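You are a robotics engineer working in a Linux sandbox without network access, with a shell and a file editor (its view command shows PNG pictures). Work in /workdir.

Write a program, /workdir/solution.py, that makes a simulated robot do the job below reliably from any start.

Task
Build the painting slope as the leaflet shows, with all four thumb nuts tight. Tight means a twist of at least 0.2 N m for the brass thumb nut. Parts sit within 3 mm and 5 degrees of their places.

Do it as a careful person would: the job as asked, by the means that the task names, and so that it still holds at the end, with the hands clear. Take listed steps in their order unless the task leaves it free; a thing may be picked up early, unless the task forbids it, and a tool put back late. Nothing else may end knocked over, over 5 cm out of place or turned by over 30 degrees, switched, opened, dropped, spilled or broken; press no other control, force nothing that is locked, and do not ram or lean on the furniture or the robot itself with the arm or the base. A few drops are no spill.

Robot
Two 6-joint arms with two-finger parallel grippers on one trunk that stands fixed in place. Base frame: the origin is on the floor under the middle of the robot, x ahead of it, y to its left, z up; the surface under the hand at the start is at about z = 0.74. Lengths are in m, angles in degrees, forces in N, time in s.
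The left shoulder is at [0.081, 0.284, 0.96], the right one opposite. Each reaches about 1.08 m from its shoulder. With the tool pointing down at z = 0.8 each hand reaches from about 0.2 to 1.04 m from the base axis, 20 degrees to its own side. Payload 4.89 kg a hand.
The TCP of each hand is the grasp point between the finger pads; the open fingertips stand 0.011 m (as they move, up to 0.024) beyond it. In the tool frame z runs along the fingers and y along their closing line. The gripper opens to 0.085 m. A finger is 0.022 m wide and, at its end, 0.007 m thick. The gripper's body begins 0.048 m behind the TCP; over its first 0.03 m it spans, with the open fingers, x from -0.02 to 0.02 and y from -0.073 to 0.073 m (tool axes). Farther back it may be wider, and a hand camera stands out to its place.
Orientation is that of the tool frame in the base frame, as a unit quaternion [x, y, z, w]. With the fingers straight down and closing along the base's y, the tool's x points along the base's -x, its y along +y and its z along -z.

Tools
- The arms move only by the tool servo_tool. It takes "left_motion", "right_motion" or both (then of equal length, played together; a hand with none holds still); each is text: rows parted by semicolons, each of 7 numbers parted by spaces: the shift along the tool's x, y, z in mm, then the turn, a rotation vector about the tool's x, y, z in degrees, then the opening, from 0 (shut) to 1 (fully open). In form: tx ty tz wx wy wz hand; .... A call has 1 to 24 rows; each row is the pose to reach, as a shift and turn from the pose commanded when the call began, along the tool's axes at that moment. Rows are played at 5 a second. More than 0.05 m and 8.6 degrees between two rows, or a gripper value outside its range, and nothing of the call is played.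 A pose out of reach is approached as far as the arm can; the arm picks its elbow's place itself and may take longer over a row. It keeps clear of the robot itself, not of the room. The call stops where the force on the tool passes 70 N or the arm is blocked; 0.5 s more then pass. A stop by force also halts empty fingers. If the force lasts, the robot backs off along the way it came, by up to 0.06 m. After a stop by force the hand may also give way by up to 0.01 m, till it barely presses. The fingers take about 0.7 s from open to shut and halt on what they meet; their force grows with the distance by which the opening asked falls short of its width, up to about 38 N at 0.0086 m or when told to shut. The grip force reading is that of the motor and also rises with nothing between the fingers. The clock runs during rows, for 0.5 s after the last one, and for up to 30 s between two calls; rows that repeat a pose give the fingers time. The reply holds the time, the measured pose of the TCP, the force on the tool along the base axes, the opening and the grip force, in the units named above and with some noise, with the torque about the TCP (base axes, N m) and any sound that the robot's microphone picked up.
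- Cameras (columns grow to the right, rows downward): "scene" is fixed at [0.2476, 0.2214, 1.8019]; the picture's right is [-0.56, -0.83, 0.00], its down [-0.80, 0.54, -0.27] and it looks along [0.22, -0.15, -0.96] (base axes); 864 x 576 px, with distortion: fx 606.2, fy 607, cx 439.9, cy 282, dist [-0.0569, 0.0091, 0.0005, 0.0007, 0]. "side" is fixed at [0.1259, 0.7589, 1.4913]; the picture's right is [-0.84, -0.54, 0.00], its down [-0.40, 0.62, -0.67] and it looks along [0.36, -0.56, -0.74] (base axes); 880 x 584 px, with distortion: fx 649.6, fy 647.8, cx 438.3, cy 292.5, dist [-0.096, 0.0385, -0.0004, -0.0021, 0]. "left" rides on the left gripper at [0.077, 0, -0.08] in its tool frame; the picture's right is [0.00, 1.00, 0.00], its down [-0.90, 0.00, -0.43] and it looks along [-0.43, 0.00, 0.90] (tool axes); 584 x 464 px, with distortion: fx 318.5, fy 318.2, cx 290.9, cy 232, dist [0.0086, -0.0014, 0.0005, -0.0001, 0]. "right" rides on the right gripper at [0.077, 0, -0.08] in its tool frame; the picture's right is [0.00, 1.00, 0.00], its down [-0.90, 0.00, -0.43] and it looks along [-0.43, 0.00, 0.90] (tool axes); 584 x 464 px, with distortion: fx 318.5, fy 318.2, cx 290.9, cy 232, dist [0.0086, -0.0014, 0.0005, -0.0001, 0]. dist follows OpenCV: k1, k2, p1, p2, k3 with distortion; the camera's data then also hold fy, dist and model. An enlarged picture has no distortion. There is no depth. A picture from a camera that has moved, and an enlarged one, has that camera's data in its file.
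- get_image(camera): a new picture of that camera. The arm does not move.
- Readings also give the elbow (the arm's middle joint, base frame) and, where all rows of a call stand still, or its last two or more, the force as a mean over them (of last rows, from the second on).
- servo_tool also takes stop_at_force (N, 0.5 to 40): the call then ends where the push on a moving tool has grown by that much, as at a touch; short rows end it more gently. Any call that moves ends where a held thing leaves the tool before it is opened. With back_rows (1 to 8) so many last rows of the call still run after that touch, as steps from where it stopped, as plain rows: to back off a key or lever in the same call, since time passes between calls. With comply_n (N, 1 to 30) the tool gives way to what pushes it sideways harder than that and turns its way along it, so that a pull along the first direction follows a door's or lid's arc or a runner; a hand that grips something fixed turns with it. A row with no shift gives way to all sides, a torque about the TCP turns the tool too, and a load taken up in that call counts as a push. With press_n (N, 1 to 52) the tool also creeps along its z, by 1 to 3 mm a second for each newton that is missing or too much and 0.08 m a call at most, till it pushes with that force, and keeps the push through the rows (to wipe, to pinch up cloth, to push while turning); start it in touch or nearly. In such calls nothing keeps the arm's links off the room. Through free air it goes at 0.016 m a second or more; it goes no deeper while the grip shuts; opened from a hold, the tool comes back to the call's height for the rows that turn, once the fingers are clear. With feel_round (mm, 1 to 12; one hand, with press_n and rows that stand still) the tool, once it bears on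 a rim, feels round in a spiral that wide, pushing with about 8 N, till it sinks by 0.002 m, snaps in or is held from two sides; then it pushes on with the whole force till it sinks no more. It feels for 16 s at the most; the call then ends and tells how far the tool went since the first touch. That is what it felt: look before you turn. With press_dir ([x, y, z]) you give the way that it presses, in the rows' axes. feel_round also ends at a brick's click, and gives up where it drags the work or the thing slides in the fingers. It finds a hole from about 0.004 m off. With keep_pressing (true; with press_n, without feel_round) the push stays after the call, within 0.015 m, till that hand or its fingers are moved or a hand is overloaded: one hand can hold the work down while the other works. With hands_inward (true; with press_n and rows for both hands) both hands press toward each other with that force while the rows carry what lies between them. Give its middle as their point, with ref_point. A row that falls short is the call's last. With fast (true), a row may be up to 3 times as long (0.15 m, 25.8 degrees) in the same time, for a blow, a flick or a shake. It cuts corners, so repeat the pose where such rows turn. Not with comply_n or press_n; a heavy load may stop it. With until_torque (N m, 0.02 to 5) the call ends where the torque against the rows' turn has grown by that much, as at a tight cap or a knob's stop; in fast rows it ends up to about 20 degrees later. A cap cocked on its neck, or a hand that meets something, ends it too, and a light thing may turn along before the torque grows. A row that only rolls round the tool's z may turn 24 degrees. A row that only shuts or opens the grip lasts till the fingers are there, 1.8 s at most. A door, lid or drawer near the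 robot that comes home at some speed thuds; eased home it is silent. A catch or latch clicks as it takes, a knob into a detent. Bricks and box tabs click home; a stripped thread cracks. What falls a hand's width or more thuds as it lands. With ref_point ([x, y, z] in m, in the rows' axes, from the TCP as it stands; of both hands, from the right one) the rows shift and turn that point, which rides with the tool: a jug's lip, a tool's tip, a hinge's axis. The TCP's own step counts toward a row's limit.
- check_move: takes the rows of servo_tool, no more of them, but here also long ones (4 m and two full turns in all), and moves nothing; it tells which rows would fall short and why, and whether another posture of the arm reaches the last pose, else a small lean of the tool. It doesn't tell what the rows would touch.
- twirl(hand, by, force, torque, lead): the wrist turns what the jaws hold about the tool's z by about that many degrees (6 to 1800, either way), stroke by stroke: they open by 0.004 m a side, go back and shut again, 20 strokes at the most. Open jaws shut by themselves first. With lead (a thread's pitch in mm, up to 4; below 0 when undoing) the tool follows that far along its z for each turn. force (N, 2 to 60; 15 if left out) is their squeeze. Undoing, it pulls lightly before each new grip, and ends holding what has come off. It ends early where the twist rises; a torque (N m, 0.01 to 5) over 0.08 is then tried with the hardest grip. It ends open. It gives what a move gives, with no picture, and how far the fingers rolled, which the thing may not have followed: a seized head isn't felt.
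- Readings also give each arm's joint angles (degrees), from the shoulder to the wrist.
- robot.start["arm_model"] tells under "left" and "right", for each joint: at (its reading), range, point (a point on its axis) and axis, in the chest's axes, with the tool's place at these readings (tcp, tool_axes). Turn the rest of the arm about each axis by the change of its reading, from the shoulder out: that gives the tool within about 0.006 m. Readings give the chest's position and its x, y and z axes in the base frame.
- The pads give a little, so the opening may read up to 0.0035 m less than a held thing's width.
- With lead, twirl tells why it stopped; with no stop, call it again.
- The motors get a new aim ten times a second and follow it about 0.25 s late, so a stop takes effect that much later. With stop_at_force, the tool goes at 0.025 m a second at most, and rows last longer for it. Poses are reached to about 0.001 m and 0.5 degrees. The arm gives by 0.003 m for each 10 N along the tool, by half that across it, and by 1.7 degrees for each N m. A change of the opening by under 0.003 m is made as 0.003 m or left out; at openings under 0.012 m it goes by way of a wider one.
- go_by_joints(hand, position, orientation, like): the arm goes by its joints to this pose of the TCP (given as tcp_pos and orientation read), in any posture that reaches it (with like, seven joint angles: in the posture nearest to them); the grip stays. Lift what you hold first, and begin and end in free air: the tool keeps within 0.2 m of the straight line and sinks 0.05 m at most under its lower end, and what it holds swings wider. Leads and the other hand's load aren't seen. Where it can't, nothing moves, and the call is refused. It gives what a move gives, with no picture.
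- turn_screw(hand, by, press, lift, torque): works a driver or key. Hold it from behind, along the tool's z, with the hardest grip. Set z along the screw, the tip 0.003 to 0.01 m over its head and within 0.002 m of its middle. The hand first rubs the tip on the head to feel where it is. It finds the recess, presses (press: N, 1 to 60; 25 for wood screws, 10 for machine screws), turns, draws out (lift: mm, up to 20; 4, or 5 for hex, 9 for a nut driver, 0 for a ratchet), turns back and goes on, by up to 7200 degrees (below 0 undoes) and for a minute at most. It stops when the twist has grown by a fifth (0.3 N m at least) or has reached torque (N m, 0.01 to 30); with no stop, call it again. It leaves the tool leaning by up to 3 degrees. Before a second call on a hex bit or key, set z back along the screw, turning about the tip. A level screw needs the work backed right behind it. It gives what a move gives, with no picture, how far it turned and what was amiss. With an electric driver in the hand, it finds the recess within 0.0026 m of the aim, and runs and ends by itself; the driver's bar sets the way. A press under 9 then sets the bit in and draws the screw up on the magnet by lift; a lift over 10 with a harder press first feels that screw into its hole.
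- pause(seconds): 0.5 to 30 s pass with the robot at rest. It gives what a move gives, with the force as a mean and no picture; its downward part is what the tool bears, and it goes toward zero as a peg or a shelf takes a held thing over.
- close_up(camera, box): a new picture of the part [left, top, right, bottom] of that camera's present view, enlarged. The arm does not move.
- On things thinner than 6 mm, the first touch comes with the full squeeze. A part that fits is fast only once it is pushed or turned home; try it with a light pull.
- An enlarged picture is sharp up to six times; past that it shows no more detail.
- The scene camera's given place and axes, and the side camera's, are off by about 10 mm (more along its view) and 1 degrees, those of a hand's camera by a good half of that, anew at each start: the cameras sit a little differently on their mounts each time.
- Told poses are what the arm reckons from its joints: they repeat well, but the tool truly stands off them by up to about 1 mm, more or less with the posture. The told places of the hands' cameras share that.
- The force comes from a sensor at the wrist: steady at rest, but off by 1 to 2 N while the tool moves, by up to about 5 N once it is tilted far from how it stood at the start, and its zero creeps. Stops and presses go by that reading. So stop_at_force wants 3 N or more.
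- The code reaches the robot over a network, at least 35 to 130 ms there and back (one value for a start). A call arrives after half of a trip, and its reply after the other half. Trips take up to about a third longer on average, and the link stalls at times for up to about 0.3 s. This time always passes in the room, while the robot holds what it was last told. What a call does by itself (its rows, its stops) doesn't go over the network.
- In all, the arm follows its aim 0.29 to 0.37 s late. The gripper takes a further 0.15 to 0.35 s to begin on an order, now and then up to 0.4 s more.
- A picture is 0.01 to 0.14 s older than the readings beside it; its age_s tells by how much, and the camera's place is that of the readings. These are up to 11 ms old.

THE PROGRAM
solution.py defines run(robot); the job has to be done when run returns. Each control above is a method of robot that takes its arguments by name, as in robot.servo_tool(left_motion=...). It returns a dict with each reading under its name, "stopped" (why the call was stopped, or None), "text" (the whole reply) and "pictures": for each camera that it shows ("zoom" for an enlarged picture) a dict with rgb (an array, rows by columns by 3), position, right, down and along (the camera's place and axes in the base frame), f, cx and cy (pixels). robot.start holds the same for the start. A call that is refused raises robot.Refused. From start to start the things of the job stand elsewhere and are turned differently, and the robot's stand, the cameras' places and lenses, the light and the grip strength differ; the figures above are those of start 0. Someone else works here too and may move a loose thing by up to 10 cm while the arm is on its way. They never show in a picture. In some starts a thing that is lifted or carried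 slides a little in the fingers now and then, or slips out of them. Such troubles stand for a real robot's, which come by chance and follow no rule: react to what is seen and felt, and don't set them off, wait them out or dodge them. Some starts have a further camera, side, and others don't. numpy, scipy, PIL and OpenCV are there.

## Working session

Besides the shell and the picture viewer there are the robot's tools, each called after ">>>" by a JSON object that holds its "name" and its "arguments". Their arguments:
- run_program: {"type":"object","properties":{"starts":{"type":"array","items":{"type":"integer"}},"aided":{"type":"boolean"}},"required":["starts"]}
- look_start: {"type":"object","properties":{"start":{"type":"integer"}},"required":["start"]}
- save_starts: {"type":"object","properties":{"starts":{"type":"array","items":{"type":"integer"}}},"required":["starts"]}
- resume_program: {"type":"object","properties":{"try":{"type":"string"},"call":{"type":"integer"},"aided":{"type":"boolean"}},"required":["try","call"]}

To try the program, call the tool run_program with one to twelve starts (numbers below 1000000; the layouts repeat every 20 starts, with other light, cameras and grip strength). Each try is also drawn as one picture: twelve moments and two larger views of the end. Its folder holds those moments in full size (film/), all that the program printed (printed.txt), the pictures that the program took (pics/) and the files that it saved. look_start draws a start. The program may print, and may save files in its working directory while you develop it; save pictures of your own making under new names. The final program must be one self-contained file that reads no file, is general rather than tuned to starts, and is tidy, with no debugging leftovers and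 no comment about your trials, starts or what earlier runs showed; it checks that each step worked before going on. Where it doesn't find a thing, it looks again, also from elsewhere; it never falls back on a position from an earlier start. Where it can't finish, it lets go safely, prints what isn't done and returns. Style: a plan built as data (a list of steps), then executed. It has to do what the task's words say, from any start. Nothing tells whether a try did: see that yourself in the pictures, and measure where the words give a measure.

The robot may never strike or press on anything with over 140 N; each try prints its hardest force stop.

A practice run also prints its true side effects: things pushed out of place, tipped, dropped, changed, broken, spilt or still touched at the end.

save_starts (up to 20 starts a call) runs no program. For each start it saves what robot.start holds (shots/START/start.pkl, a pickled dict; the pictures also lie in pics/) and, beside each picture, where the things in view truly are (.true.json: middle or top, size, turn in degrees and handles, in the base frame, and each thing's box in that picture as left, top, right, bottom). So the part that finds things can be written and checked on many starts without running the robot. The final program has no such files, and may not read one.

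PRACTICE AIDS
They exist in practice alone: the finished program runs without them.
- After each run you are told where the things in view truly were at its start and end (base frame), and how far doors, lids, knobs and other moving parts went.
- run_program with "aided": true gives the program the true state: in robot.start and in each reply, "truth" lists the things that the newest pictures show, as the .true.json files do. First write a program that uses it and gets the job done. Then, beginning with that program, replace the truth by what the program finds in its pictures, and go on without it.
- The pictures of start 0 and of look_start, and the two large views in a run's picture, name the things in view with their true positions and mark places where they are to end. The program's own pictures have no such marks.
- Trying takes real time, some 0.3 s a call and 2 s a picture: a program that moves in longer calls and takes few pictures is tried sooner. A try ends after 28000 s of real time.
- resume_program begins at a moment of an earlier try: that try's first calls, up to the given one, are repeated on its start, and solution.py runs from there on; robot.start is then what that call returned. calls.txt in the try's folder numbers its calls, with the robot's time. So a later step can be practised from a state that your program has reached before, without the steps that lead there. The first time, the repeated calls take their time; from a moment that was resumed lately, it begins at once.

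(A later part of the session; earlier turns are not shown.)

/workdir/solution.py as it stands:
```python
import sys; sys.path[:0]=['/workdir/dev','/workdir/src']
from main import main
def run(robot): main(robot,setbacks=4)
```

View /workdir/runs/037_start414/film.png

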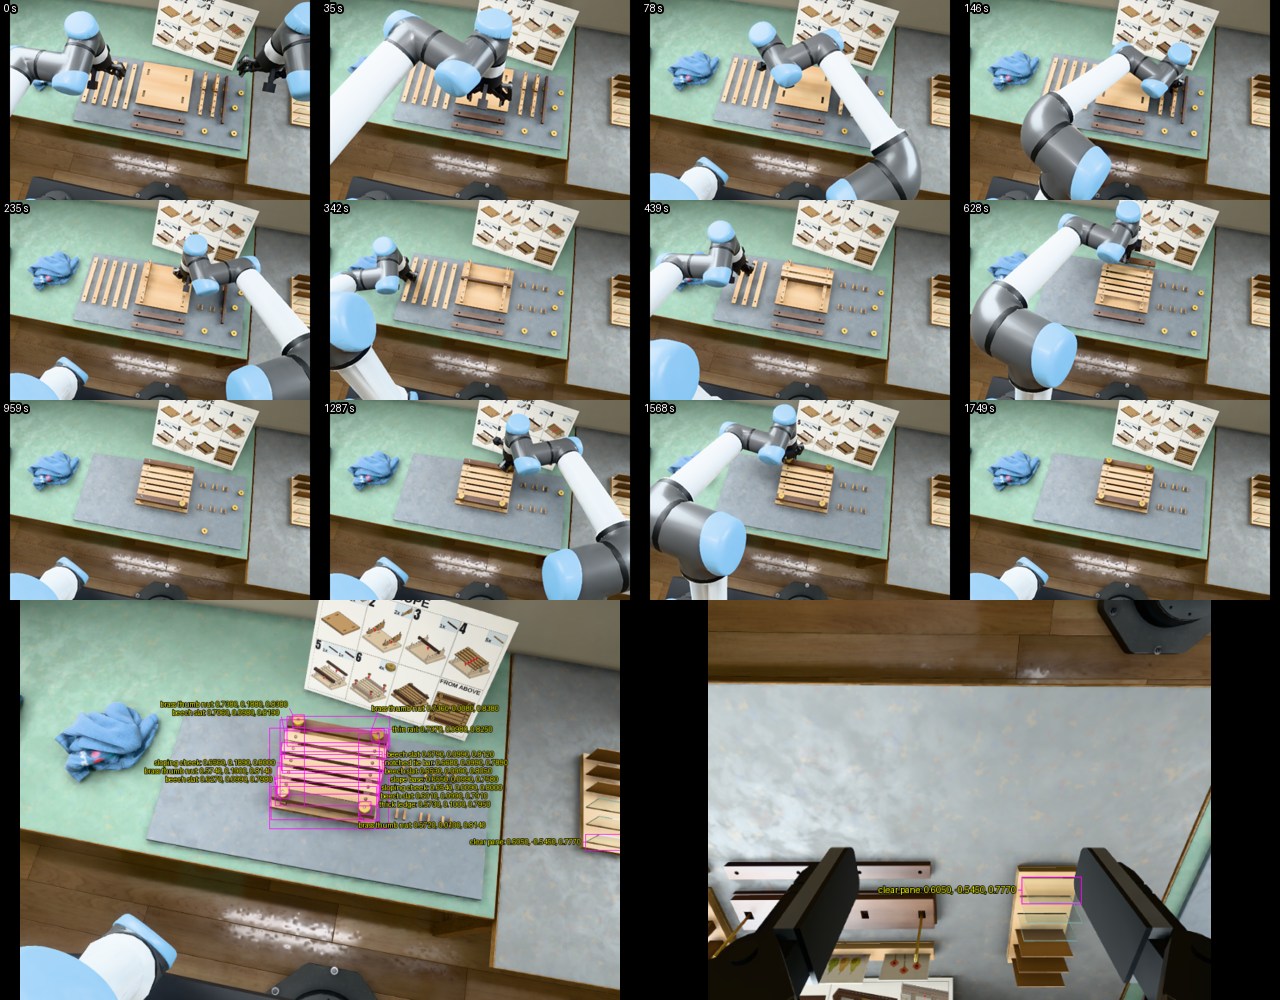

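```bash
cd /workdir; grep -E "^(==|work|twirl|down|seated|off)" runs/037_start414/out.txt | cut -c1-200 | head -150
```

```text
== 0 cheek 1 call 0 lost real 0 cpu 0
== 0 cheek 1 call 54  real 151 cpu 32
work 1.0 1.0 [ 1.62 -0.69  0.44 -0.05 -0.03 -0.01]
off [-2.01  1.11  0.05 -0.04 -0.09  0.04]
work 1.0 1.0 [-0.14 -0.24 -0.06  0.    0.    0.  ]
off [-0.46  0.42 -0.09 -0.07 -0.05  0.04]
down [-0.22 -0.31  9.45 -0.03 -0.06  0.16] [-0.2 -0.1 -1.5]
down [-4.19 -0.62 -0.17  0.23  0.17 -1.28] [-0.42 -0.52  6.29]
seated 0.84 0.71 [-0.15  0.2   0.09  0.22 -0.2  -0.2 ]
== 1 cheek 2 call 80  real 222 cpu 33
work 1.0 1.0 [-0.    1.26 -0.05  0.    0.    0.04]
off [ 0.92 -1.96 -0.45 -0.05  0.06 -0.21]
work 1.0 1.0 [-0.    0.37 -0.02  0.   -0.   -0.03]
off [ 0.86 -0.66 -0.54 -0.05  0.05 -0.18]
work 1.0 1.0 [ 0.   -0.05  0.   -0.   -0.   -0.01]
off [-0.33 -0.08 -0.11  0.12 -0.02 -0.07]
down [-0.52  0.2   8.3   0.06  0.01  0.07] [-0.1  0.3  0.7]
down [-0.37  0.26  8.59  0.11  0.01 -0.02] [-0.1  0.3  0.7]
work 1.0 1.0 [ 0.   -0.02  0.   -0.    0.    0.01]
off [ 0.76  0.32 -0.19  0.1  -0.   -0.07]
work 1.0 1.0 [-0.    0.19 -0.01  0.    0.    0.03]
off [-0.14 -0.96  0.6  -0.27  0.23 -0.07]
work 1.0 1.0 [ 0.   -0.3   0.02 -0.    0.    0.01]
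off [ 0.02  0.13 -0.34 -0.02 -0.16  0.02]
down [ 1.36 -0.57  8.72 -0.07 -0.2   0.14] [0.5 0.5 0.9]
down [-0.85 -0.4  -1.68 -0.31 -0.14  0.  ] [-0.23 -0.47  6.24]
seated 0.87 0.76 [ 0.47  0.03 -0.32  0.43 -0.21 -0.01]
== 2 tie bar call 117  real 280 cpu 36
work 0.9 0.91 [ 0.22  0.13 -0.27  0.19  0.16  0.04]
off [ 0.42  0.01 -0.49 -0.18  0.3  -0.23]
work 0.89 0.94 [-0.21 -0.01 -0.27  0.    0.01 -0.01]
off [-0.1  -0.05  0.5  -0.06 -0.2  -0.21]
down [-0.13 -0.15 -0.2  -0.11  0.01  0.06] [ 0.28 -0.07  2.54]
seated 0.88 1.0 [-0.07 -0.22 -0.3   0.07  0.17  0.12]
== 3 slat 1 call 142  real 319 cpu 38
work 0.86 0.88 [ 0.56 -0.79  1.38  0.05 -0.06  0.01]
off [ 0.04 -0.62 -0.75  0.1  -0.75  0.18]
work 0.86 0.94 [ 0.38 -0.21  0.01 -0.01  0.02  0.01]
off [-0.58  0.37  0.65  0.03 -0.28  0.04]
down [ 0.71 -0.66 -0.58  0.08 -0.17 -0.07] [ 0.73 -0.45 -0.34]
seated 0.94 0.96 [ 0.18 -0.45 -0.3   0.61 -0.   -0.13]
== 4 slat 2 call 169  real 361 cpu 40
work 0.85 0.77 [ 0.01 -0.18  0.2   0.13  0.11  0.07]
off [ 0.44  0.19 -1.03 -0.32 -0.19  0.05]
work 0.85 0.79 [-0.13 -0.02  0.1   0.03  0.04  0.  ]
off [ 0.17  0.26 -0.25  0.16 -0.04  0.05]
down [-0.37  0.12  4.69  0.16 -0.    0.02] [ 0.67  0.3  -0.76]
seated 0.95 0.96 [-0.66  0.74 -0.13 -0.41 -0.04 -0.08]
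== 5 slat 3 call 193  real 398 cpu 43
work 0.71 0.69 [-0.15 -0.12  0.7   0.04 -0.29  0.08]
off [-0.51  1.26 -2.48  0.04  0.26  0.29]
work 0.73 0.74 [ 0.03 -0.15 -0.07  0.02 -0.05  0.01]
off [-0.09  0.6  -0.09 -0.02  0.27  0.3 ]
work 0.73 0.72 [-0.15  0.23 -0.02  0.02 -0.02  0.01]
off [ 0.49  0.09  0.13  0.2  -0.03  0.03]
down [ 0.08 -0.49  3.77 -0.21  0.03  0.02] [ 0.11  0.49 -0.92]
seated 0.93 0.92 [ 0.05  0.3  -0.11  0.05 -0.11 -0.11]
== 6 slat 4 call 220  real 435 cpu 45
work 0.66 0.64 [-0.35  0.15  0.62  0.08 -0.3  -0.01]
off [ 0.22 -0.79 -1.77  0.31  0.05  0.03]
work 0.68 0.62 [ 0.48 -0.37  0.17  0.02 -0.02  0.  ]
off [ 0.97  0.12 -0.1  -0.13 -0.07  0.03]
work 0.68 0.59 [-0.38  0.24  0.02  0.01 -0.02 -0.  ]
off [-0.07 -0.03 -0.43  0.01 -0.13  0.06]
down [ 0.16 -0.28  4.46  0.02 -0.14  0.05] [ 1.26  0.69 -0.95]
seated 0.93 0.95 [ 0.03  0.16 -0.02  0.08 -0.06 -0.11]
== 7 slat 5 call 247  real 476 cpu 47
work 0.75 0.61 [-0.06 -0.08 -0.14  0.05 -0.03 -0.03]
off [ 0.    1.19 -0.93 -0.01 -0.27  0.18]
work 0.73 0.64 [-0.26 -0.2   0.29  0.02  0.01 -0.02]
off [-0.09  0.17 -0.55 -0.13  0.19  0.05]
down [ 0.4  -0.15  4.55  0.14 -0.21  0.06] [ 0.69  0.82 -0.44]
seated 0.92 0.92 [-0.14 -0.01 -0.06  0.02 -0.1  -0.08]
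== 8 thin rail call 271  real 514 cpu 49
work 0.82 0.77 [ 0.12 -0.04  0.24  0.08 -0.07 -0.09]
off [ 0.35  0.25 -0.55  0.27  0.09  0.35]
work 0.84 0.71 [ 0.41  0.08  0.45  0.04 -0.05 -0.03]
off [ 1.05  0.57 -0.48 -0.12  0.15 -0.1 ]
work 0.84 0.71 [ 0.06 -0.06  0.03  0.01 -0.04 -0.03]
off [ 0.06 -0.01 -0.64  0.36  0.02  0.07]
down [ 0.35 -0.35  9.98 -0.15 -0.08  0.16] [ 0.3 -0.4  0.6]
seated 0.84 0.67 [-0.73 -1.07 12.27  0.97 -0.38  0.08]
seated 0.85 0.53 [-0.07 -0.85  0.74  0.62  0.21  0.01]
== 9 thick ledge call 305  real 570 cpu 52
work 0.71 0.66 [-0.13  0.31  0.8   0.14 -0.48 -0.02]
off [ 0.35  0.42  0.36 -0.38 -0.21  0.3 ]
work 0.75 0.66 [ 0.18  0.09 -0.37  0.02 -0.06 -0.05]
off [ 0.51 -0.53  0.99 -0.03 -0.04 -0.15]
down [-1.05 -0.34  0.2   0.06  0.45 -0.19] [0.05 0.41 2.79]
seated 0.84 0.56 [ 0.05 -0.36  1.49  0.85  0.19  0.  ]
== 10 thumb nut 1 call 330  real 610 cpu 55
work 0.79 0.73 [-0.5   1.18 -3.16  0.02  0.28  0.06]
off [-0.74 -0.43  3.46 -0.28 -0.3  -0.32]
work 0.79 0.49 [ 0.04  0.06 -0.17 -0.06 -0.01 -0.09]
off [0.08 0.41 0.37 0.   0.02 0.27]
down [-0.52 -0.01  7.5   0.13  0.    0.  ] [-0.69 -1.68  4.67]
down [-0.52 -0.01  7.5   0.13  0.    0.  ] [-0.69 -1.68  4.67]
twirl  [ -0.6   -0.88  26.76   1.21  -1.97 -47.26] 39.1
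twirl  [  0.05  -0.79  19.45  -0.45   0.14 -47.52] 38.9
twirl the twist at the wrist rose to the torque asked for [-0.43 -0.29 22.66 -0.23  0.1  30.66] 39.1
seated 0.79 0.91 [-0.02  0.36  0.88  0.57  0.    0.  ]
== 11 thumb nut 2 call 363  real 908 cpu 65
work 0.84 0.57 [ 0.84 -0.59  2.28 -0.05 -0.18 -0.03]
off [-0.25  0.45 -2.14  0.02  0.17 -0.24]
work 0.86 0.69 [-0.22 -0.27 -0.35 -0.01  0.02  0.02]
off [ 0.05  0.51 -0.03  0.04  0.07  0.24]
down [-0.71  0.04  7.21  0.16  0.    0.  ] [-0.86 -0.29  3.37]
down [-0.71  0.04  7.21  0.16  0.    0.  ] [-0.86 -0.29  3.37]
twirl  [  0.34   0.09  24.64  -0.45   0.71 -87.04] 38.4
twirl the twist at the wrist rose to the torque asked for [ -0.18  -0.11  20.64  -0.74   0.1  -68.69] 38.4
seated 0.85 0.97 [ 0.14 -0.13  0.45  0.4   0.    0.  ]
== 12 thumb nut 3 call 393  real 1147 cpu 73
work 0.79 0.95 [-1.71  1.28 -1.37  0.06  0.2   0.14]
off [-0.53 -1.28  1.3  -0.01 -0.09 -0.22]
work 0.82 0.97 [-0.05  0.19 -0.23  0.03  0.02  0.03]
off [-0.   -0.44 -0.19 -0.   -0.14 -0.24]
down [0.35 0.15 6.09 0.09 0.   0.  ] [ 1.65 -1.22  2.55]
down [0.35 0.15 6.09 0.09 0.   0.  ] [ 1.65 -1.22  2.55]
twirl  [  0.3    0.01  19.7   -0.87   0.37 -50.59] 38.9
twirl  [  0.2    0.01  20.7   -0.86  -0.1  -50.33] 38.4
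twirl the twist at the wrist rose to the torque asked for [-0.19 -0.4  22.41 -0.16 -0.24 47.62] 39.1
seated 0.83 0.91 [0.17 0.01 0.25 0.46 0.   0.  ]
== 13 thumb nut 4 call 428  real 1419 cpu 80
work 0.79 0.78 [ 0.99 -1.28  1.73 -0.2  -0.31 -0.03]
off [ 0.65  0.91 -2.74  0.49 -0.12 -0.18]
work 0.79 0.74 [ 0.01 -0.08 -0.15 -0.02 -0.06  0.02]
off [ 0.47  0.28 -0.53  0.21  0.16 -0.2 ]
down [0.28 0.31 6.02 0.23 0.   0.  ] [-0.52 -1.23  0.94]
down [0.28 0.31 6.02 0.23 0.   0.  ] [-0.52 -1.23  0.94]
twirl  [  0.58  -0.43  23.18  -0.23   0.52 -80.89] 38.4
twirl the twist at the wrist rose to the torque asked for [  0.47  -0.62  19.28   0.12  -0.1  -89.24] 39.1
seated 0.87 0.97 [ 0.36 -0.23 -0.03  1.08  0.    0.  ]
== 13 thumb nut 4 call 476 lost real 1725 cpu 89
work found 0.76 [ 0.21  0.04 -0.38 -0.04  0.16 -0.11]
```

```bash
cd /workdir; sed -n 1,560p solution.py
```

```text
"""Builds the painting slope: cheeks, tie bar, slats, rails and thumb nuts, in the leaflet's order.

Lengths are in mm and angles in degrees; a pose is a 4 x 4 matrix in the robot's base frame.
Parts are found in overview pictures, measured by fitting their edges in hand camera pictures,
set in under force stops, and checked in their places before the next step begins.
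"""
import contextlib
import functools
import itertools
import re
from dataclasses import dataclass

import cv2
import numpy as np
from scipy.spatial import ConvexHull, cKDTree
from scipy.spatial.transform import Rotation

inv, norm = np.linalg.inv, np.linalg.norm
X, Y, Z = np.eye(3)


# ---------------------------------------------------------------- poses

def pose(rotation=None, position=(0, 0, 0)):
    matrix = np.eye(4)
    matrix[:3, 3] = position
    if rotation is not None:
        matrix[:3, :3] = rotation
    return matrix


def shift(x=0.0, y=0.0, z=0.0):
    return pose(None, (x, y, z))


def spin(axis, degrees):
    return pose(Rotation.from_rotvec(np.asarray(axis) * degrees, degrees=True).as_matrix())


def from_twist(twist):
    """The pose that is a shift (three numbers) and a rotation vector (three more) away."""
    return pose(Rotation.from_rotvec(twist[3:], degrees=True).as_matrix(), twist[:3])


def to_twist(matrix):
    return np.r_[matrix[:3, 3], Rotation.from_matrix(matrix[:3, :3]).as_rotvec(degrees=True)]


def apart(a, b):
    """Distance and angle between two poses."""
    twist = to_twist(inv(a) @ b)
    return norm(twist[:3]), norm(twist[3:])


def alike(a, b, limit):
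    return max(apart(a, b)) < limit


def apply(matrix, points):
    return np.asarray(points, float) @ matrix[:3, :3].T + matrix[:3, 3]


def unit(vectors):
    return vectors / np.maximum(norm(vectors, axis=-1, keepdims=True), 1e-9)


def heading(vector):
    return np.degrees(np.arctan2(vector[1], vector[0]))


def angle(a, b):
    return np.degrees(np.arccos(np.clip(unit(a) @ unit(b), -1, 1)))


def frame(x_axis, z_axis, position=(0, 0, 0)):
    """The pose with this z axis and its x axis as near to x_axis as that allows."""
    z_axis = unit(np.asarray(z_axis, float))
    y_axis = unit(np.cross(z_axis, x_axis))
    return pose(np.c_[np.cross(y_axis, z_axis), y_axis, z_axis], position)


def circle(centre, axis, radius, count):
    across = frame(X if abs(axis[0]) < 0.9 else Y, axis)[:3, :2].T
    turns = np.linspace(0, 2 * np.pi, count, endpoint=False)
    return centre + radius * np.c_[np.cos(turns), np.sin(turns)] @ across


def corners(xs, ys, zs):
    return np.array(list(itertools.product(xs, ys, zs)), float)


# ---------------------------------------------------------------- shapes

class Shape:
    """A rigid thing: edges and round posts to look for, and the convex solids that it fills."""

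    def __init__(self, name=""):
        self.name = name
        self.points = self.tangents = self.corners = np.zeros((0, 3))
        self.marks = np.zeros(0, bool)
        self.posts, self.solids = [], []

    def trace(self, points, tangents, mark=False):
        self.points = np.r_[self.points, points]
        self.tangents = np.r_[self.tangents, np.broadcast_to(tangents, points.shape)]
        self.marks = np.r_[self.marks, np.full(len(points), mark)]

    def edge(self, a, b, mark=False):
        a, b = np.array(a, float), np.array(b, float)
        length = norm(b - a)
        if length > 4:
            places = np.linspace(1.8, length - 1.8, int(3 + length / 6))
            self.trace(a + np.outer(places, unit(b - a)), unit(b - a), mark)

    def outline(self, points, mark=False):
        for a, b in zip(points, np.roll(points, -1, axis=0)):
            self.edge(a, b, mark)

    def ring(self, centre, axis, radius, mark=False):
        points = circle(np.array(centre, float), axis, radius, int(10 + 2.5 * radius))
        self.trace(points, unit(np.cross(axis, points - centre)), mark)

    def solid(self, points):
        points = np.array(points, float)
        self.corners = np.r_[self.corners, points]
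        self.solids.append(np.unique(ConvexHull(points).equations.round(5), axis=0))

    def plate(self, profile, thickness, pieces=None):
        """A profile in x and z, drawn out along y; pieces are its convex parts."""
        faces = [[(x, side * thickness / 2, z) for x, z in profile] for side in (-1, 1)]
        for face in faces:
            self.outline(face)
        for a, b in zip(*faces):
            self.edge(a, b)
        for piece in pieces or [profile]:
            self.solid([(x, side * thickness / 2, z) for x, z in piece for side in (-1, 1)])

    def post(self, foot, axis, length, radius):
        foot = np.array(foot, float)
        self.posts.append((foot, axis, length, radius))
        self.solid(np.r_[circle(foot, axis, radius, 10),
                         circle(foot + axis * length, axis, radius, 10)])

    def add(self, other, place):
        """Takes in another shape that stands at this place."""
        turned = place[:3, :3].T
        self.points = np.r_[self.points, apply(place, other.points)]
        self.tangents = np.r_[self.tangents, other.tangents @ turned]
        self.marks = np.r_[self.marks, other.marks]
        self.corners = np.r_[self.corners, apply(place, other.corners)]
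        self.posts += [(apply(place, foot), axis @ turned, *size) for foot, axis, *size in other.posts]
        self.solids += [planes @ inv(place) for planes in other.solids]

    @property
    def surface(self):
        return np.r_[self.points, self.corners]

    @property
    def middle(self):
        return (self.corners.min(axis=0) + self.corners.max(axis=0)) / 2

    def inner(self):
        """Points at random a little under the surface."""
        points = np.random.default_rng(0).uniform(self.corners.min(axis=0), self.corners.max(axis=0), (20000, 3))
        depths = -self.clearance(points)
        return points[(depths > 1.5) & (depths < 5)][:200]

    def edges_from(self, eye):
        """Points, tangents and marks of all edges, with the posts' outlines as seen from eye."""
        points, tangents = [self.points], [self.tangents]
        for foot, axis, length, radius in self.posts:
            toward = eye - foot - axis * ((eye - foot) @ axis)
            lean = radius / max(norm(toward), radius)
            places = np.linspace(1, length - 1.5, int(3 + length / 4))
            if lean < 0.4:
                for side in (-1, 1):
                    out = lean * unit(toward) + side * np.sqrt(1 - lean ** 2) * np.cross(axis, unit(toward))
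                    points.append(foot + radius * out + np.outer(places, axis))
                    tangents.append(np.tile(axis, (len(places), 1)))
        points, tangents = np.concatenate(points), np.concatenate(tangents)
        return points, tangents, np.r_[self.marks, np.zeros(len(points) - len(self.marks), bool)]

    def hides(self, eye, points, grow=-0.15):
        """Which of the points the solids hide from eye."""
        hidden = np.zeros(len(points), bool)
        for planes in self.solids:
            outside = planes[:, :3] @ eye + planes[:, 3] - grow
            rate = (points - eye) @ planes[:, :3].T
            crossing = -outside / np.where(abs(rate) < 1e-9, 1e-9, rate)
            enters = np.where(rate < 0, crossing, 0).max(axis=1)
            leaves = np.where(rate >= 0, crossing, 1).min(axis=1)
            hidden |= enters < np.minimum(leaves, 1)
        return hidden

    def clearance(self, points):
        """How far each point is outside the solids, at least; below zero inside."""
        return np.min([(points @ planes[:, :3].T + planes[:, 3]).max(axis=1)
                       for planes in self.solids], axis=0)


def rectangle(left, right, low, high):
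    return [(left, low), (right, low), (right, high), (left, high)]


SLOPE = 15.0
SPAN = 90.0                      # from the middle of a bar to each cheek
BAR_END = 115.0
TENON_X, TENON_LENGTH = 55.0, 11.0
LOW_SEAT, SLOPE_END, CHEEK_END = 16.0, 68.0, 96.0
NOTCH_X, NOTCH_FLOOR = 13.15, 21.8
PEG_XS, PEG_LENGTH = 26.27 * np.arange(-2, 3), 7.7
STUD_X = 82.0
PEG_AXIS = spin(Y, -SLOPE)[:3, 2]


def cheek_height(x):
    return LOW_SEAT + (np.clip(x, -SLOPE_END, SLOPE_END) + SLOPE_END) * np.tan(np.radians(SLOPE))


STUD_TOPS = {-STUD_X: LOW_SEAT + 36.5, STUD_X: cheek_height(STUD_X) + 24.5}


def base_shape():
    """Origin in the middle of the top face, x up the slope."""
    shape = Shape("base")
    shape.plate(rectangle(-105, 105, -18, 0), 240)
    for x, y, z in corners((-TENON_X, TENON_X), (-SPAN, SPAN), (0,)):
        shape.outline([(x + a, y + b, z) for a, b in rectangle(-15.3, 15.3, -5.3, 5.3)], mark=True)
    return shape


def cheek_shape():
    """Origin in the middle of the underside, x toward the high end."""
    shape = Shape("cheek")
    left, right = NOTCH_X - 5.3, NOTCH_X + 5.3
    top = {x: (x, cheek_height(x)) for x in (-CHEEK_END, -SLOPE_END, left, right, SLOPE_END, CHEEK_END)}
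    shape.plate([(-CHEEK_END, 0), (CHEEK_END, 0), top[CHEEK_END], top[SLOPE_END], top[right],
                 (right, NOTCH_FLOOR), (left, NOTCH_FLOOR), top[left], top[-SLOPE_END], top[-CHEEK_END]], 14,
                [rectangle(-CHEEK_END, CHEEK_END, 0, LOW_SEAT), rectangle(left - 1, right + 1, 0, NOTCH_FLOOR),
                 [(-SLOPE_END, 0), (left, 0), top[left], top[-SLOPE_END]],
                 [(right, 0), (CHEEK_END, 0), top[CHEEK_END], top[SLOPE_END], top[right]]])
    for x in (-TENON_X, TENON_X):
        shape.plate(rectangle(x - 15, x + 15, -TENON_LENGTH, 0), 10)
    for x in PEG_XS:
        foot = np.array([x, 0, cheek_height(x)])
        shape.post(foot, PEG_AXIS, PEG_LENGTH, 2.92)
        shape.ring(foot, PEG_AXIS, 2.92)
        shape.ring(foot + PEG_AXIS * (PEG_LENGTH - 0.8), PEG_AXIS, 2.92, mark=True)
    for x, stud_top in STUD_TOPS.items():
        shape.post((x, 0, cheek_height(x)), Z, stud_top - cheek_height(x), 2.92)
        shape.ring((x, 0, stud_top - 0.8), Z, 2.92)
    return shape


def tie_shape():
    """Origin in the middle, x along it, the notches open toward -z."""
    shape = Shape("tie bar")
    inner, outer = SPAN - 7.3, SPAN + 7.3
    half = [(inner, -12), (inner, 0), (outer, 0), (outer, -12), (BAR_END, -12), (BAR_END, 12)]
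    shape.plate(half + [(-x, z) for x, z in half[::-1]], 10,
                [rectangle(-BAR_END, BAR_END, 0, 12), rectangle(-inner, inner, -12, 12),
                 rectangle(outer, BAR_END, -12, 12), rectangle(-BAR_END, -outer, -12, 12)])
    return shape


def bar_shape(name, width, thickness, hole):
    """Origin in the middle, x along it, the holes along z."""
    shape = Shape(name)
    shape.plate(rectangle(-BAR_END, BAR_END, -thickness / 2, thickness / 2), width)
    for centre in corners((-SPAN, SPAN), (0,), (-thickness / 2, thickness / 2)):
        shape.ring(centre, Z, hole / 2, mark=True)
    return shape


def nut_shape():
    """Origin in the middle of the knurled wheel, the boss toward -z."""
    shape = Shape("nut")
    shape.post((0, 0, -5), Z, 10, 12.8)
    shape.post((0, 0, -9), Z, 4, 8)
    for z, radius in ((5, 12.3), (-4.55, 12.7), (-9, 8)):
        shape.ring((0, 0, z), Z, radius)
    for z in (5, -9):
        shape.ring((0, 0, z), Z, 3.25, mark=True)
    return shape


def plate_shape(name, profile, length):
    shape = Shape(name)
    shape.plate(profile, length)
    return shape


BASE, CHEEK, TIE, NUT = base_shape(), cheek_shape(), tie_shape(), nut_shape()
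SLAT = bar_shape("slat", 20, 9, 6.8)
RAIL = bar_shape("thin rail", 24, 12, 7.0)
LEDGE = bar_shape("thick ledge", 24, 24, 7.0)
MAT = plate_shape("mat", rectangle(-175, 175, -9, 0), 760)
LEAFLET = plate_shape("leaflet", [(0, 0), (193, 0), (96.5, 265)], 420)


def symmetries(shape):
    """The turns after which a part is the same as before."""
    if shape is NUT:
        return [spin(Z, turn) for turn in range(0, 360, 15)]
    return [np.eye(4), spin(Z, 180), spin(X, 180), spin(Y, 180)][:{CHEEK: 1, TIE: 2}.get(shape, 4)]


def fingertip(gap):
    """How far the fingertips stand beyond the TCP: they swing on parallel links."""
    return np.sqrt(57.5 ** 2 - (gap / 2 - 5.7) ** 2) - 33.0


def finger_shape(gap):
    """The fingers and their links in the tool frame, when they are this far apart."""
    shape = Shape("fingers")
    face, tip = gap / 2, fingertip(gap)
    for side in (-1, 1):
        flip = np.array([1, side, 1])
        shape.solid(corners((-11, 11), (face, face + 7), (tip - 37.5, tip)) * flip)
        shape.solid(np.r_[corners((-7.5, 7.5), (face + 6, face + 13), (tip - 6,)),
                          corners((-7.5, 7.5), (face + 6, face + 16), (tip - 10, tip - 38))] * flip)
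        shape.solid(corners((-14, 14), (face + 1.5, face + 31), (tip - 57, tip - 39)) * flip)
        shape.solid(np.r_[corners((-19.5, 19.5), (face + 1.5, face + 13), (tip - 39, tip - 50)),
                          corners((-19.5, 19.5), (5, 20), (-80,))] * flip)
        shape.solid(np.r_[corners((-14, 14), (face + 20, face + 31), (tip - 46,)),
                          corners((-14, 14), (30, face + 38), (-80,))] * flip)
    return shape


@functools.cache
def hand_shape(gap):
    """The fingers with the gripper's body, its camera and the wrist."""
    shape = finger_shape(gap)
    shape.solid(np.r_[corners((-20, 20), (-45, 45), (-48,)), corners((-38, 38), (-45, 45), (-80, -150))])
    shape.solid(corners((55, 100), (-22, 22), (-72, -130)))
    shape.solid(corners((-70, -35), (-25, 25), (-80, -130)))
    shape.post((0, 0, -150), -Z, 150, 55)
    return shape


# ---------------------------------------------------------------- pictures and edge fitting

@dataclass(eq=False)
class Thing:
    shape: Shape
    pose: np.ndarray
    doubted: int = 0         # how often a close look has shown it to be of no use

    @property
    def middle(self):
        return apply(self.pose, self.shape.middle)

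    @property
    def surface(self):
        return apply(self.pose, self.shape.surface)

    def clearance(self, points):
        return self.shape.clearance(apply(inv(self.pose), points))


def distance(a, b, far=40.0):
    """How near two things come to each other, up to far."""
    least = far
    surfaces = a.surface, b.surface
    for points, other, box in ((surfaces[0], b, surfaces[1]), (surfaces[1], a, surfaces[0])):
        near = points[((points > box.min(axis=0) - far) & (points < box.max(axis=0) + far)).all(axis=1)]
        if len(near):
            least = min(least, other.clearance(near).min())
    return least


class Camera:
    """A camera, with the correction from the pose that it is told to have to its true one."""

    def __init__(self, name):
        self.name, self.mount = name, np.eye(4)


class View:
    """One picture. gripper is the hand that carried the camera, if any."""

    def __init__(self, camera, picture, gripper=None):
        self.camera, self.gripper = camera, gripper
        self.smooth = cv2.GaussianBlur(picture["rgb"].astype(np.uint16) * 256, (0, 0), 0.7)
        self.size = np.array(self.smooth.shape[1::-1])
        self.focal = np.array([picture["f"], picture.get("fy", picture["f"])])
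        self.centre = np.array([picture["cx"], picture["cy"]]) - 0.5
        self.lens = np.array(picture.get("dist", np.zeros(5)), float)
        axes = Rotation.from_matrix(np.c_[picture["right"], picture["down"], picture["along"]])
        self.told = pose(axes.as_matrix(), np.array(picture["position"]) * 1000)

    @property
    def pose(self):
        return self.told @ self.camera.mount

    def project(self, points):
        local = apply(inv(self.pose), points)
        x, y = np.clip(local[:, :2] / np.maximum(local[:, 2:], 1e-3), -1.5, 1.5).T
        k1, k2, p1, p2, k3 = self.lens
        r = x * x + y * y
        swell = 1 + r * (k1 + r * (k2 + r * k3))
        return np.c_[x * swell + 2 * p1 * x * y + p2 * (r + 2 * x * x),
                     y * swell + p1 * (r + 2 * y * y) + 2 * p2 * x * y] * self.focal + self.centre

    def inside(self, pixels, border=3):
        return ((pixels > border) & (pixels < self.size - 1 - border)).all(axis=-1)

    def colours(self, pixels):
        pixels = pixels.astype(np.float32)
        return cv2.remap(self.smooth, pixels[..., 0], pixels[..., 1], cv2.INTER_LINEAR,
                         borderMode=cv2.BORDER_REPLICATE) / np.float32(256)

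    def sees(self, points, blockers):
        """Which points are in the picture with neither the fingers nor a blocker before them."""
        seen = self.inside(self.project(points))
        eye = self.pose[:3, 3]
        hiders = [(thing, -0.15) for thing in blockers] + ([(self.gripper, 1.2)] if self.gripper else [])
        for thing, grow in hiders:
            if seen.any():
                back = inv(thing.pose)
                seen[seen] = ~thing.shape.hides(apply(back, eye), apply(back, points[seen]), grow)
        return seen


@dataclass
class Edges:
    """What pictures show across a thing's edges, one row for each point on them."""
    offsets: np.ndarray      # pixels from the expected edge to the best few edges found
    strengths: np.ndarray    # how sharp those are, 0 to 1
    slopes: np.ndarray       # pixels for each unit of twist of the thing, then of the camera's mount
    noise: np.ndarray        # pixels by which a true edge may be off
    scales: np.ndarray       # pixels for each mm
    marks: np.ndarray        # whether the point is on a hole, slot or peg


def merged(points, tangents, pixels, along, scales):
    """Which edge points run so close beside a nearer edge that the picture shows only that one."""
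    a, b = cKDTree(pixels).query_pairs(4 + 3.5 * scales.max(), output_type="ndarray").T
    step = pixels[b] - pixels[a]
    close = ((abs(step[:, 0] * along[a, 1] - step[:, 1] * along[a, 0]) < 4)
             & (abs((tangents[a] * tangents[b]).sum(axis=1)) > 0.999)
             & (norm(np.cross(points[b] - points[a], tangents[a]), axis=1) > 7))
    return np.isin(np.arange(len(points)), np.where(scales[a] < scales[b], a, b)[close])


def find_edges(thing, view, blockers, reach):
    """Searches the picture up to reach (mm) to both sides of each visible edge of the thing."""
    eye = view.pose[:3, 3]
    local, tangents, marks = thing.shape.edges_from(apply(inv(thing.pose), eye))
    points = apply(thing.pose, local)
    pixels = view.project(points)
    along = view.project(apply(thing.pose, local + 0.1 * tangents)) - pixels
    scales = view.focal[0] / norm(points - eye, axis=1)
    keep = view.sees(points, [thing, *blockers]) & (norm(along, axis=1) > 0.025 * scales)
    if not keep.any():
        return None
    along = unit(along)
    keep[keep] = ~merged(local[keep], tangents[keep], pixels[keep], along[keep], scales[keep])
    points, pixels, along, scales, marks = (column[keep] for column in (points, pixels, along, scales, marks))
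    across = np.c_[-along[:, 1], along[:, 0]]
    limits = np.clip(reach * scales, 1.5, 40)
    steps = np.arange(-np.ceil(limits.max()) - 1, np.ceil(limits.max()) + 1.1, 0.5)
    line = pixels[:, None] + across[:, None] * steps[:, None]
    sideways = (along * np.clip(0.6 * scales, 0.5, 2.5)[:, None])[:, None]
    profile = sum(view.colours(line + k * sideways) for k in (-1, -0.5, 0, 0.5, 1)) / 5
    contrast = norm(profile[:, 2:] - profile[:, :-2], axis=2) * view.inside(line[:, 1:-1], 1)
    before, middle, after = contrast[:, :-2], contrast[:, 1:-1], contrast[:, 2:]
    places = steps[2:-2] + 0.25 * (before - after) / np.minimum(before - 2 * middle + after, -1e-6)
    peaks = np.where((middle > before) & (middle >= after) & (abs(places) < limits[:, None]), middle, 0)
    best = np.argsort(-peaks, axis=1)[:, :4]
    peaks, offsets = np.take_along_axis(peaks, best, 1), np.take_along_axis(places, best, 1)
    strengths = np.clip((peaks - 2.5) / 9, 0, 1)
    gradient = np.stack([((view.project(points + 0.1 * axis) - pixels) * across).sum(axis=1) / 0.1
                         for axis in (X, Y, Z)], axis=1)
    slopes = []
    for holder, sign in ((thing.pose, 1), (view.pose, -1)):
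        pull = sign * gradient @ holder[:3, :3]
        slopes += [pull, np.radians(np.cross(apply(inv(holder), points), pull))]
    glare = profile[:, abs(steps) < 2.1, 1] > 250       # white spreads over an edge, or swallows it
    telling = ~glare.all(axis=1) | (strengths[:, 0] > 0.5)
    columns = (np.where(strengths > 0, offsets, 1e3), strengths, np.hstack(slopes),
               np.hypot(np.where(glare.any(axis=1), 0.6, 0.35), 0.12 * scales), scales, marks)
    return Edges(*(column[telling] for column in columns)) if telling.any() else None


def gather_edges(thing, views, blockers, reach):
    found = [edges for edges in (find_edges(thing, view, blockers, reach) for view in views) if edges]
    if found:
        return Edges(*(np.concatenate(column) for column in zip(*(vars(e).values() for e in found))))


def agreement(edges, twists, blur):
    """For each twist and point: how well a found edge agrees, and how far off that edge is."""
    misses = edges.offsets - (twists @ edges.slopes.T)[..., None]
    width = np.hypot(edges.noise, blur * edges.scales)[:, None]
    fits = edges.strengths / (1 + (misses / (2 * width)) ** 2) ** 2
    best = fits.argmax(axis=-1)[..., None]
    return np.take_along_axis(fits, best, -1)[..., 0], np.take_along_axis(misses, best, -1)[..., 0]


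def settle(edges, twist, so_far, spread, blurs):
    """Robust least squares for the twist, which with so_far should stay within spread of zero."""
    for blur in blurs:
        weights, misses = agreement(edges, twist, blur)
        weights = weights / (edges.noise ** 2 + (blur * edges.scales) ** 2) / 8
        information = edges.slopes.T @ (weights[:, None] * edges.slopes) + np.diag(spread ** -2.0)
        twist = twist + np.linalg.solve(information, edges.slopes.T @ (weights * misses)
                                        - (so_far + twist) / spread ** 2)
    return twist


@dataclass
class Fit:
    pose: np.ndarray
    score: float = 0.0       # the share of the visible edges that the pictures show
    marks: float = 0.0       # the same for holes, slots and pegs alone; 1 if none is in view
    count: int = 0


def fit(shape, guess, views, spread, blockers=(), mount_spread=None):
    """The pose near guess that fits the pictures; spread is the guess's error along its own axes.

    With mount_spread the mount of the views' camera is corrected as well.
    """
    thing, camera = Thing(shape, guess), views[0].camera
    first_mount = camera.mount
    spread = np.r_[spread, np.full(6, 1e-6) if mount_spread is None else mount_spread].astype(float)
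    reach, random = None, np.random.default_rng(0)
    for final in (False, False, False, True):
        if reach is None:
            lever = np.radians(norm(shape.corners, axis=1).max())
            reach = 2.0 * norm(np.r_[spread[:3], spread[6:9]], np.inf) + 1.5 * lever * spread[5] + 0.5
            edges = gather_edges(thing, views, blockers, reach)
            if edges is None:
                return Fit(guess)
            few = Edges(*(column[::1 + len(column) // 250] for column in vars(edges).values()))
            draws = np.r_[np.zeros((1, 12)), random.normal(size=(600, 12)) * spread]
            draws = draws[np.argsort(-agreement(few, draws, reach / 10)[0].sum(axis=1))[:8]]
            blurs = np.repeat(np.geomspace(reach / 8, 0.1, 5), 2)
            draws = np.array([settle(few, draw, np.zeros(12), spread, blurs) for draw in draws])
            merit = agreement(few, draws, 0.1)[0].mean(axis=1) - 0.004 * ((draws / spread) ** 2).sum(axis=1)
            twist = draws[merit.argmax()]
        else:
            edges = gather_edges(thing, views, blockers, 1.5)
            if edges is None:
                return Fit(guess)
            so_far = np.r_[to_twist(inv(guess) @ thing.pose), to_twist(inv(first_mount) @ camera.mount)]
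            blurs = (0, 0, 0) if final else (0.3, 0.3, 0.15, 0.15, 0, 0)
            twist = settle(edges, np.zeros(12), so_far, spread, blurs)
        thing.pose = thing.pose @ from_twist(twist[:6])
        if mount_spread is not None:
            camera.mount = camera.mount @ from_twist(twist[6:])
    weights, misses = agreement(edges, twist, 0)
    shown = (weights > 0.03) / (1 + (misses / (2.2 * edges.noise)) ** 4)
    return Fit(thing.pose, shown.mean(), shown[edges.marks].mean() if edges.marks.any() else 1.0, len(shown))


# ---------------------------------------------------------------- the hands
```

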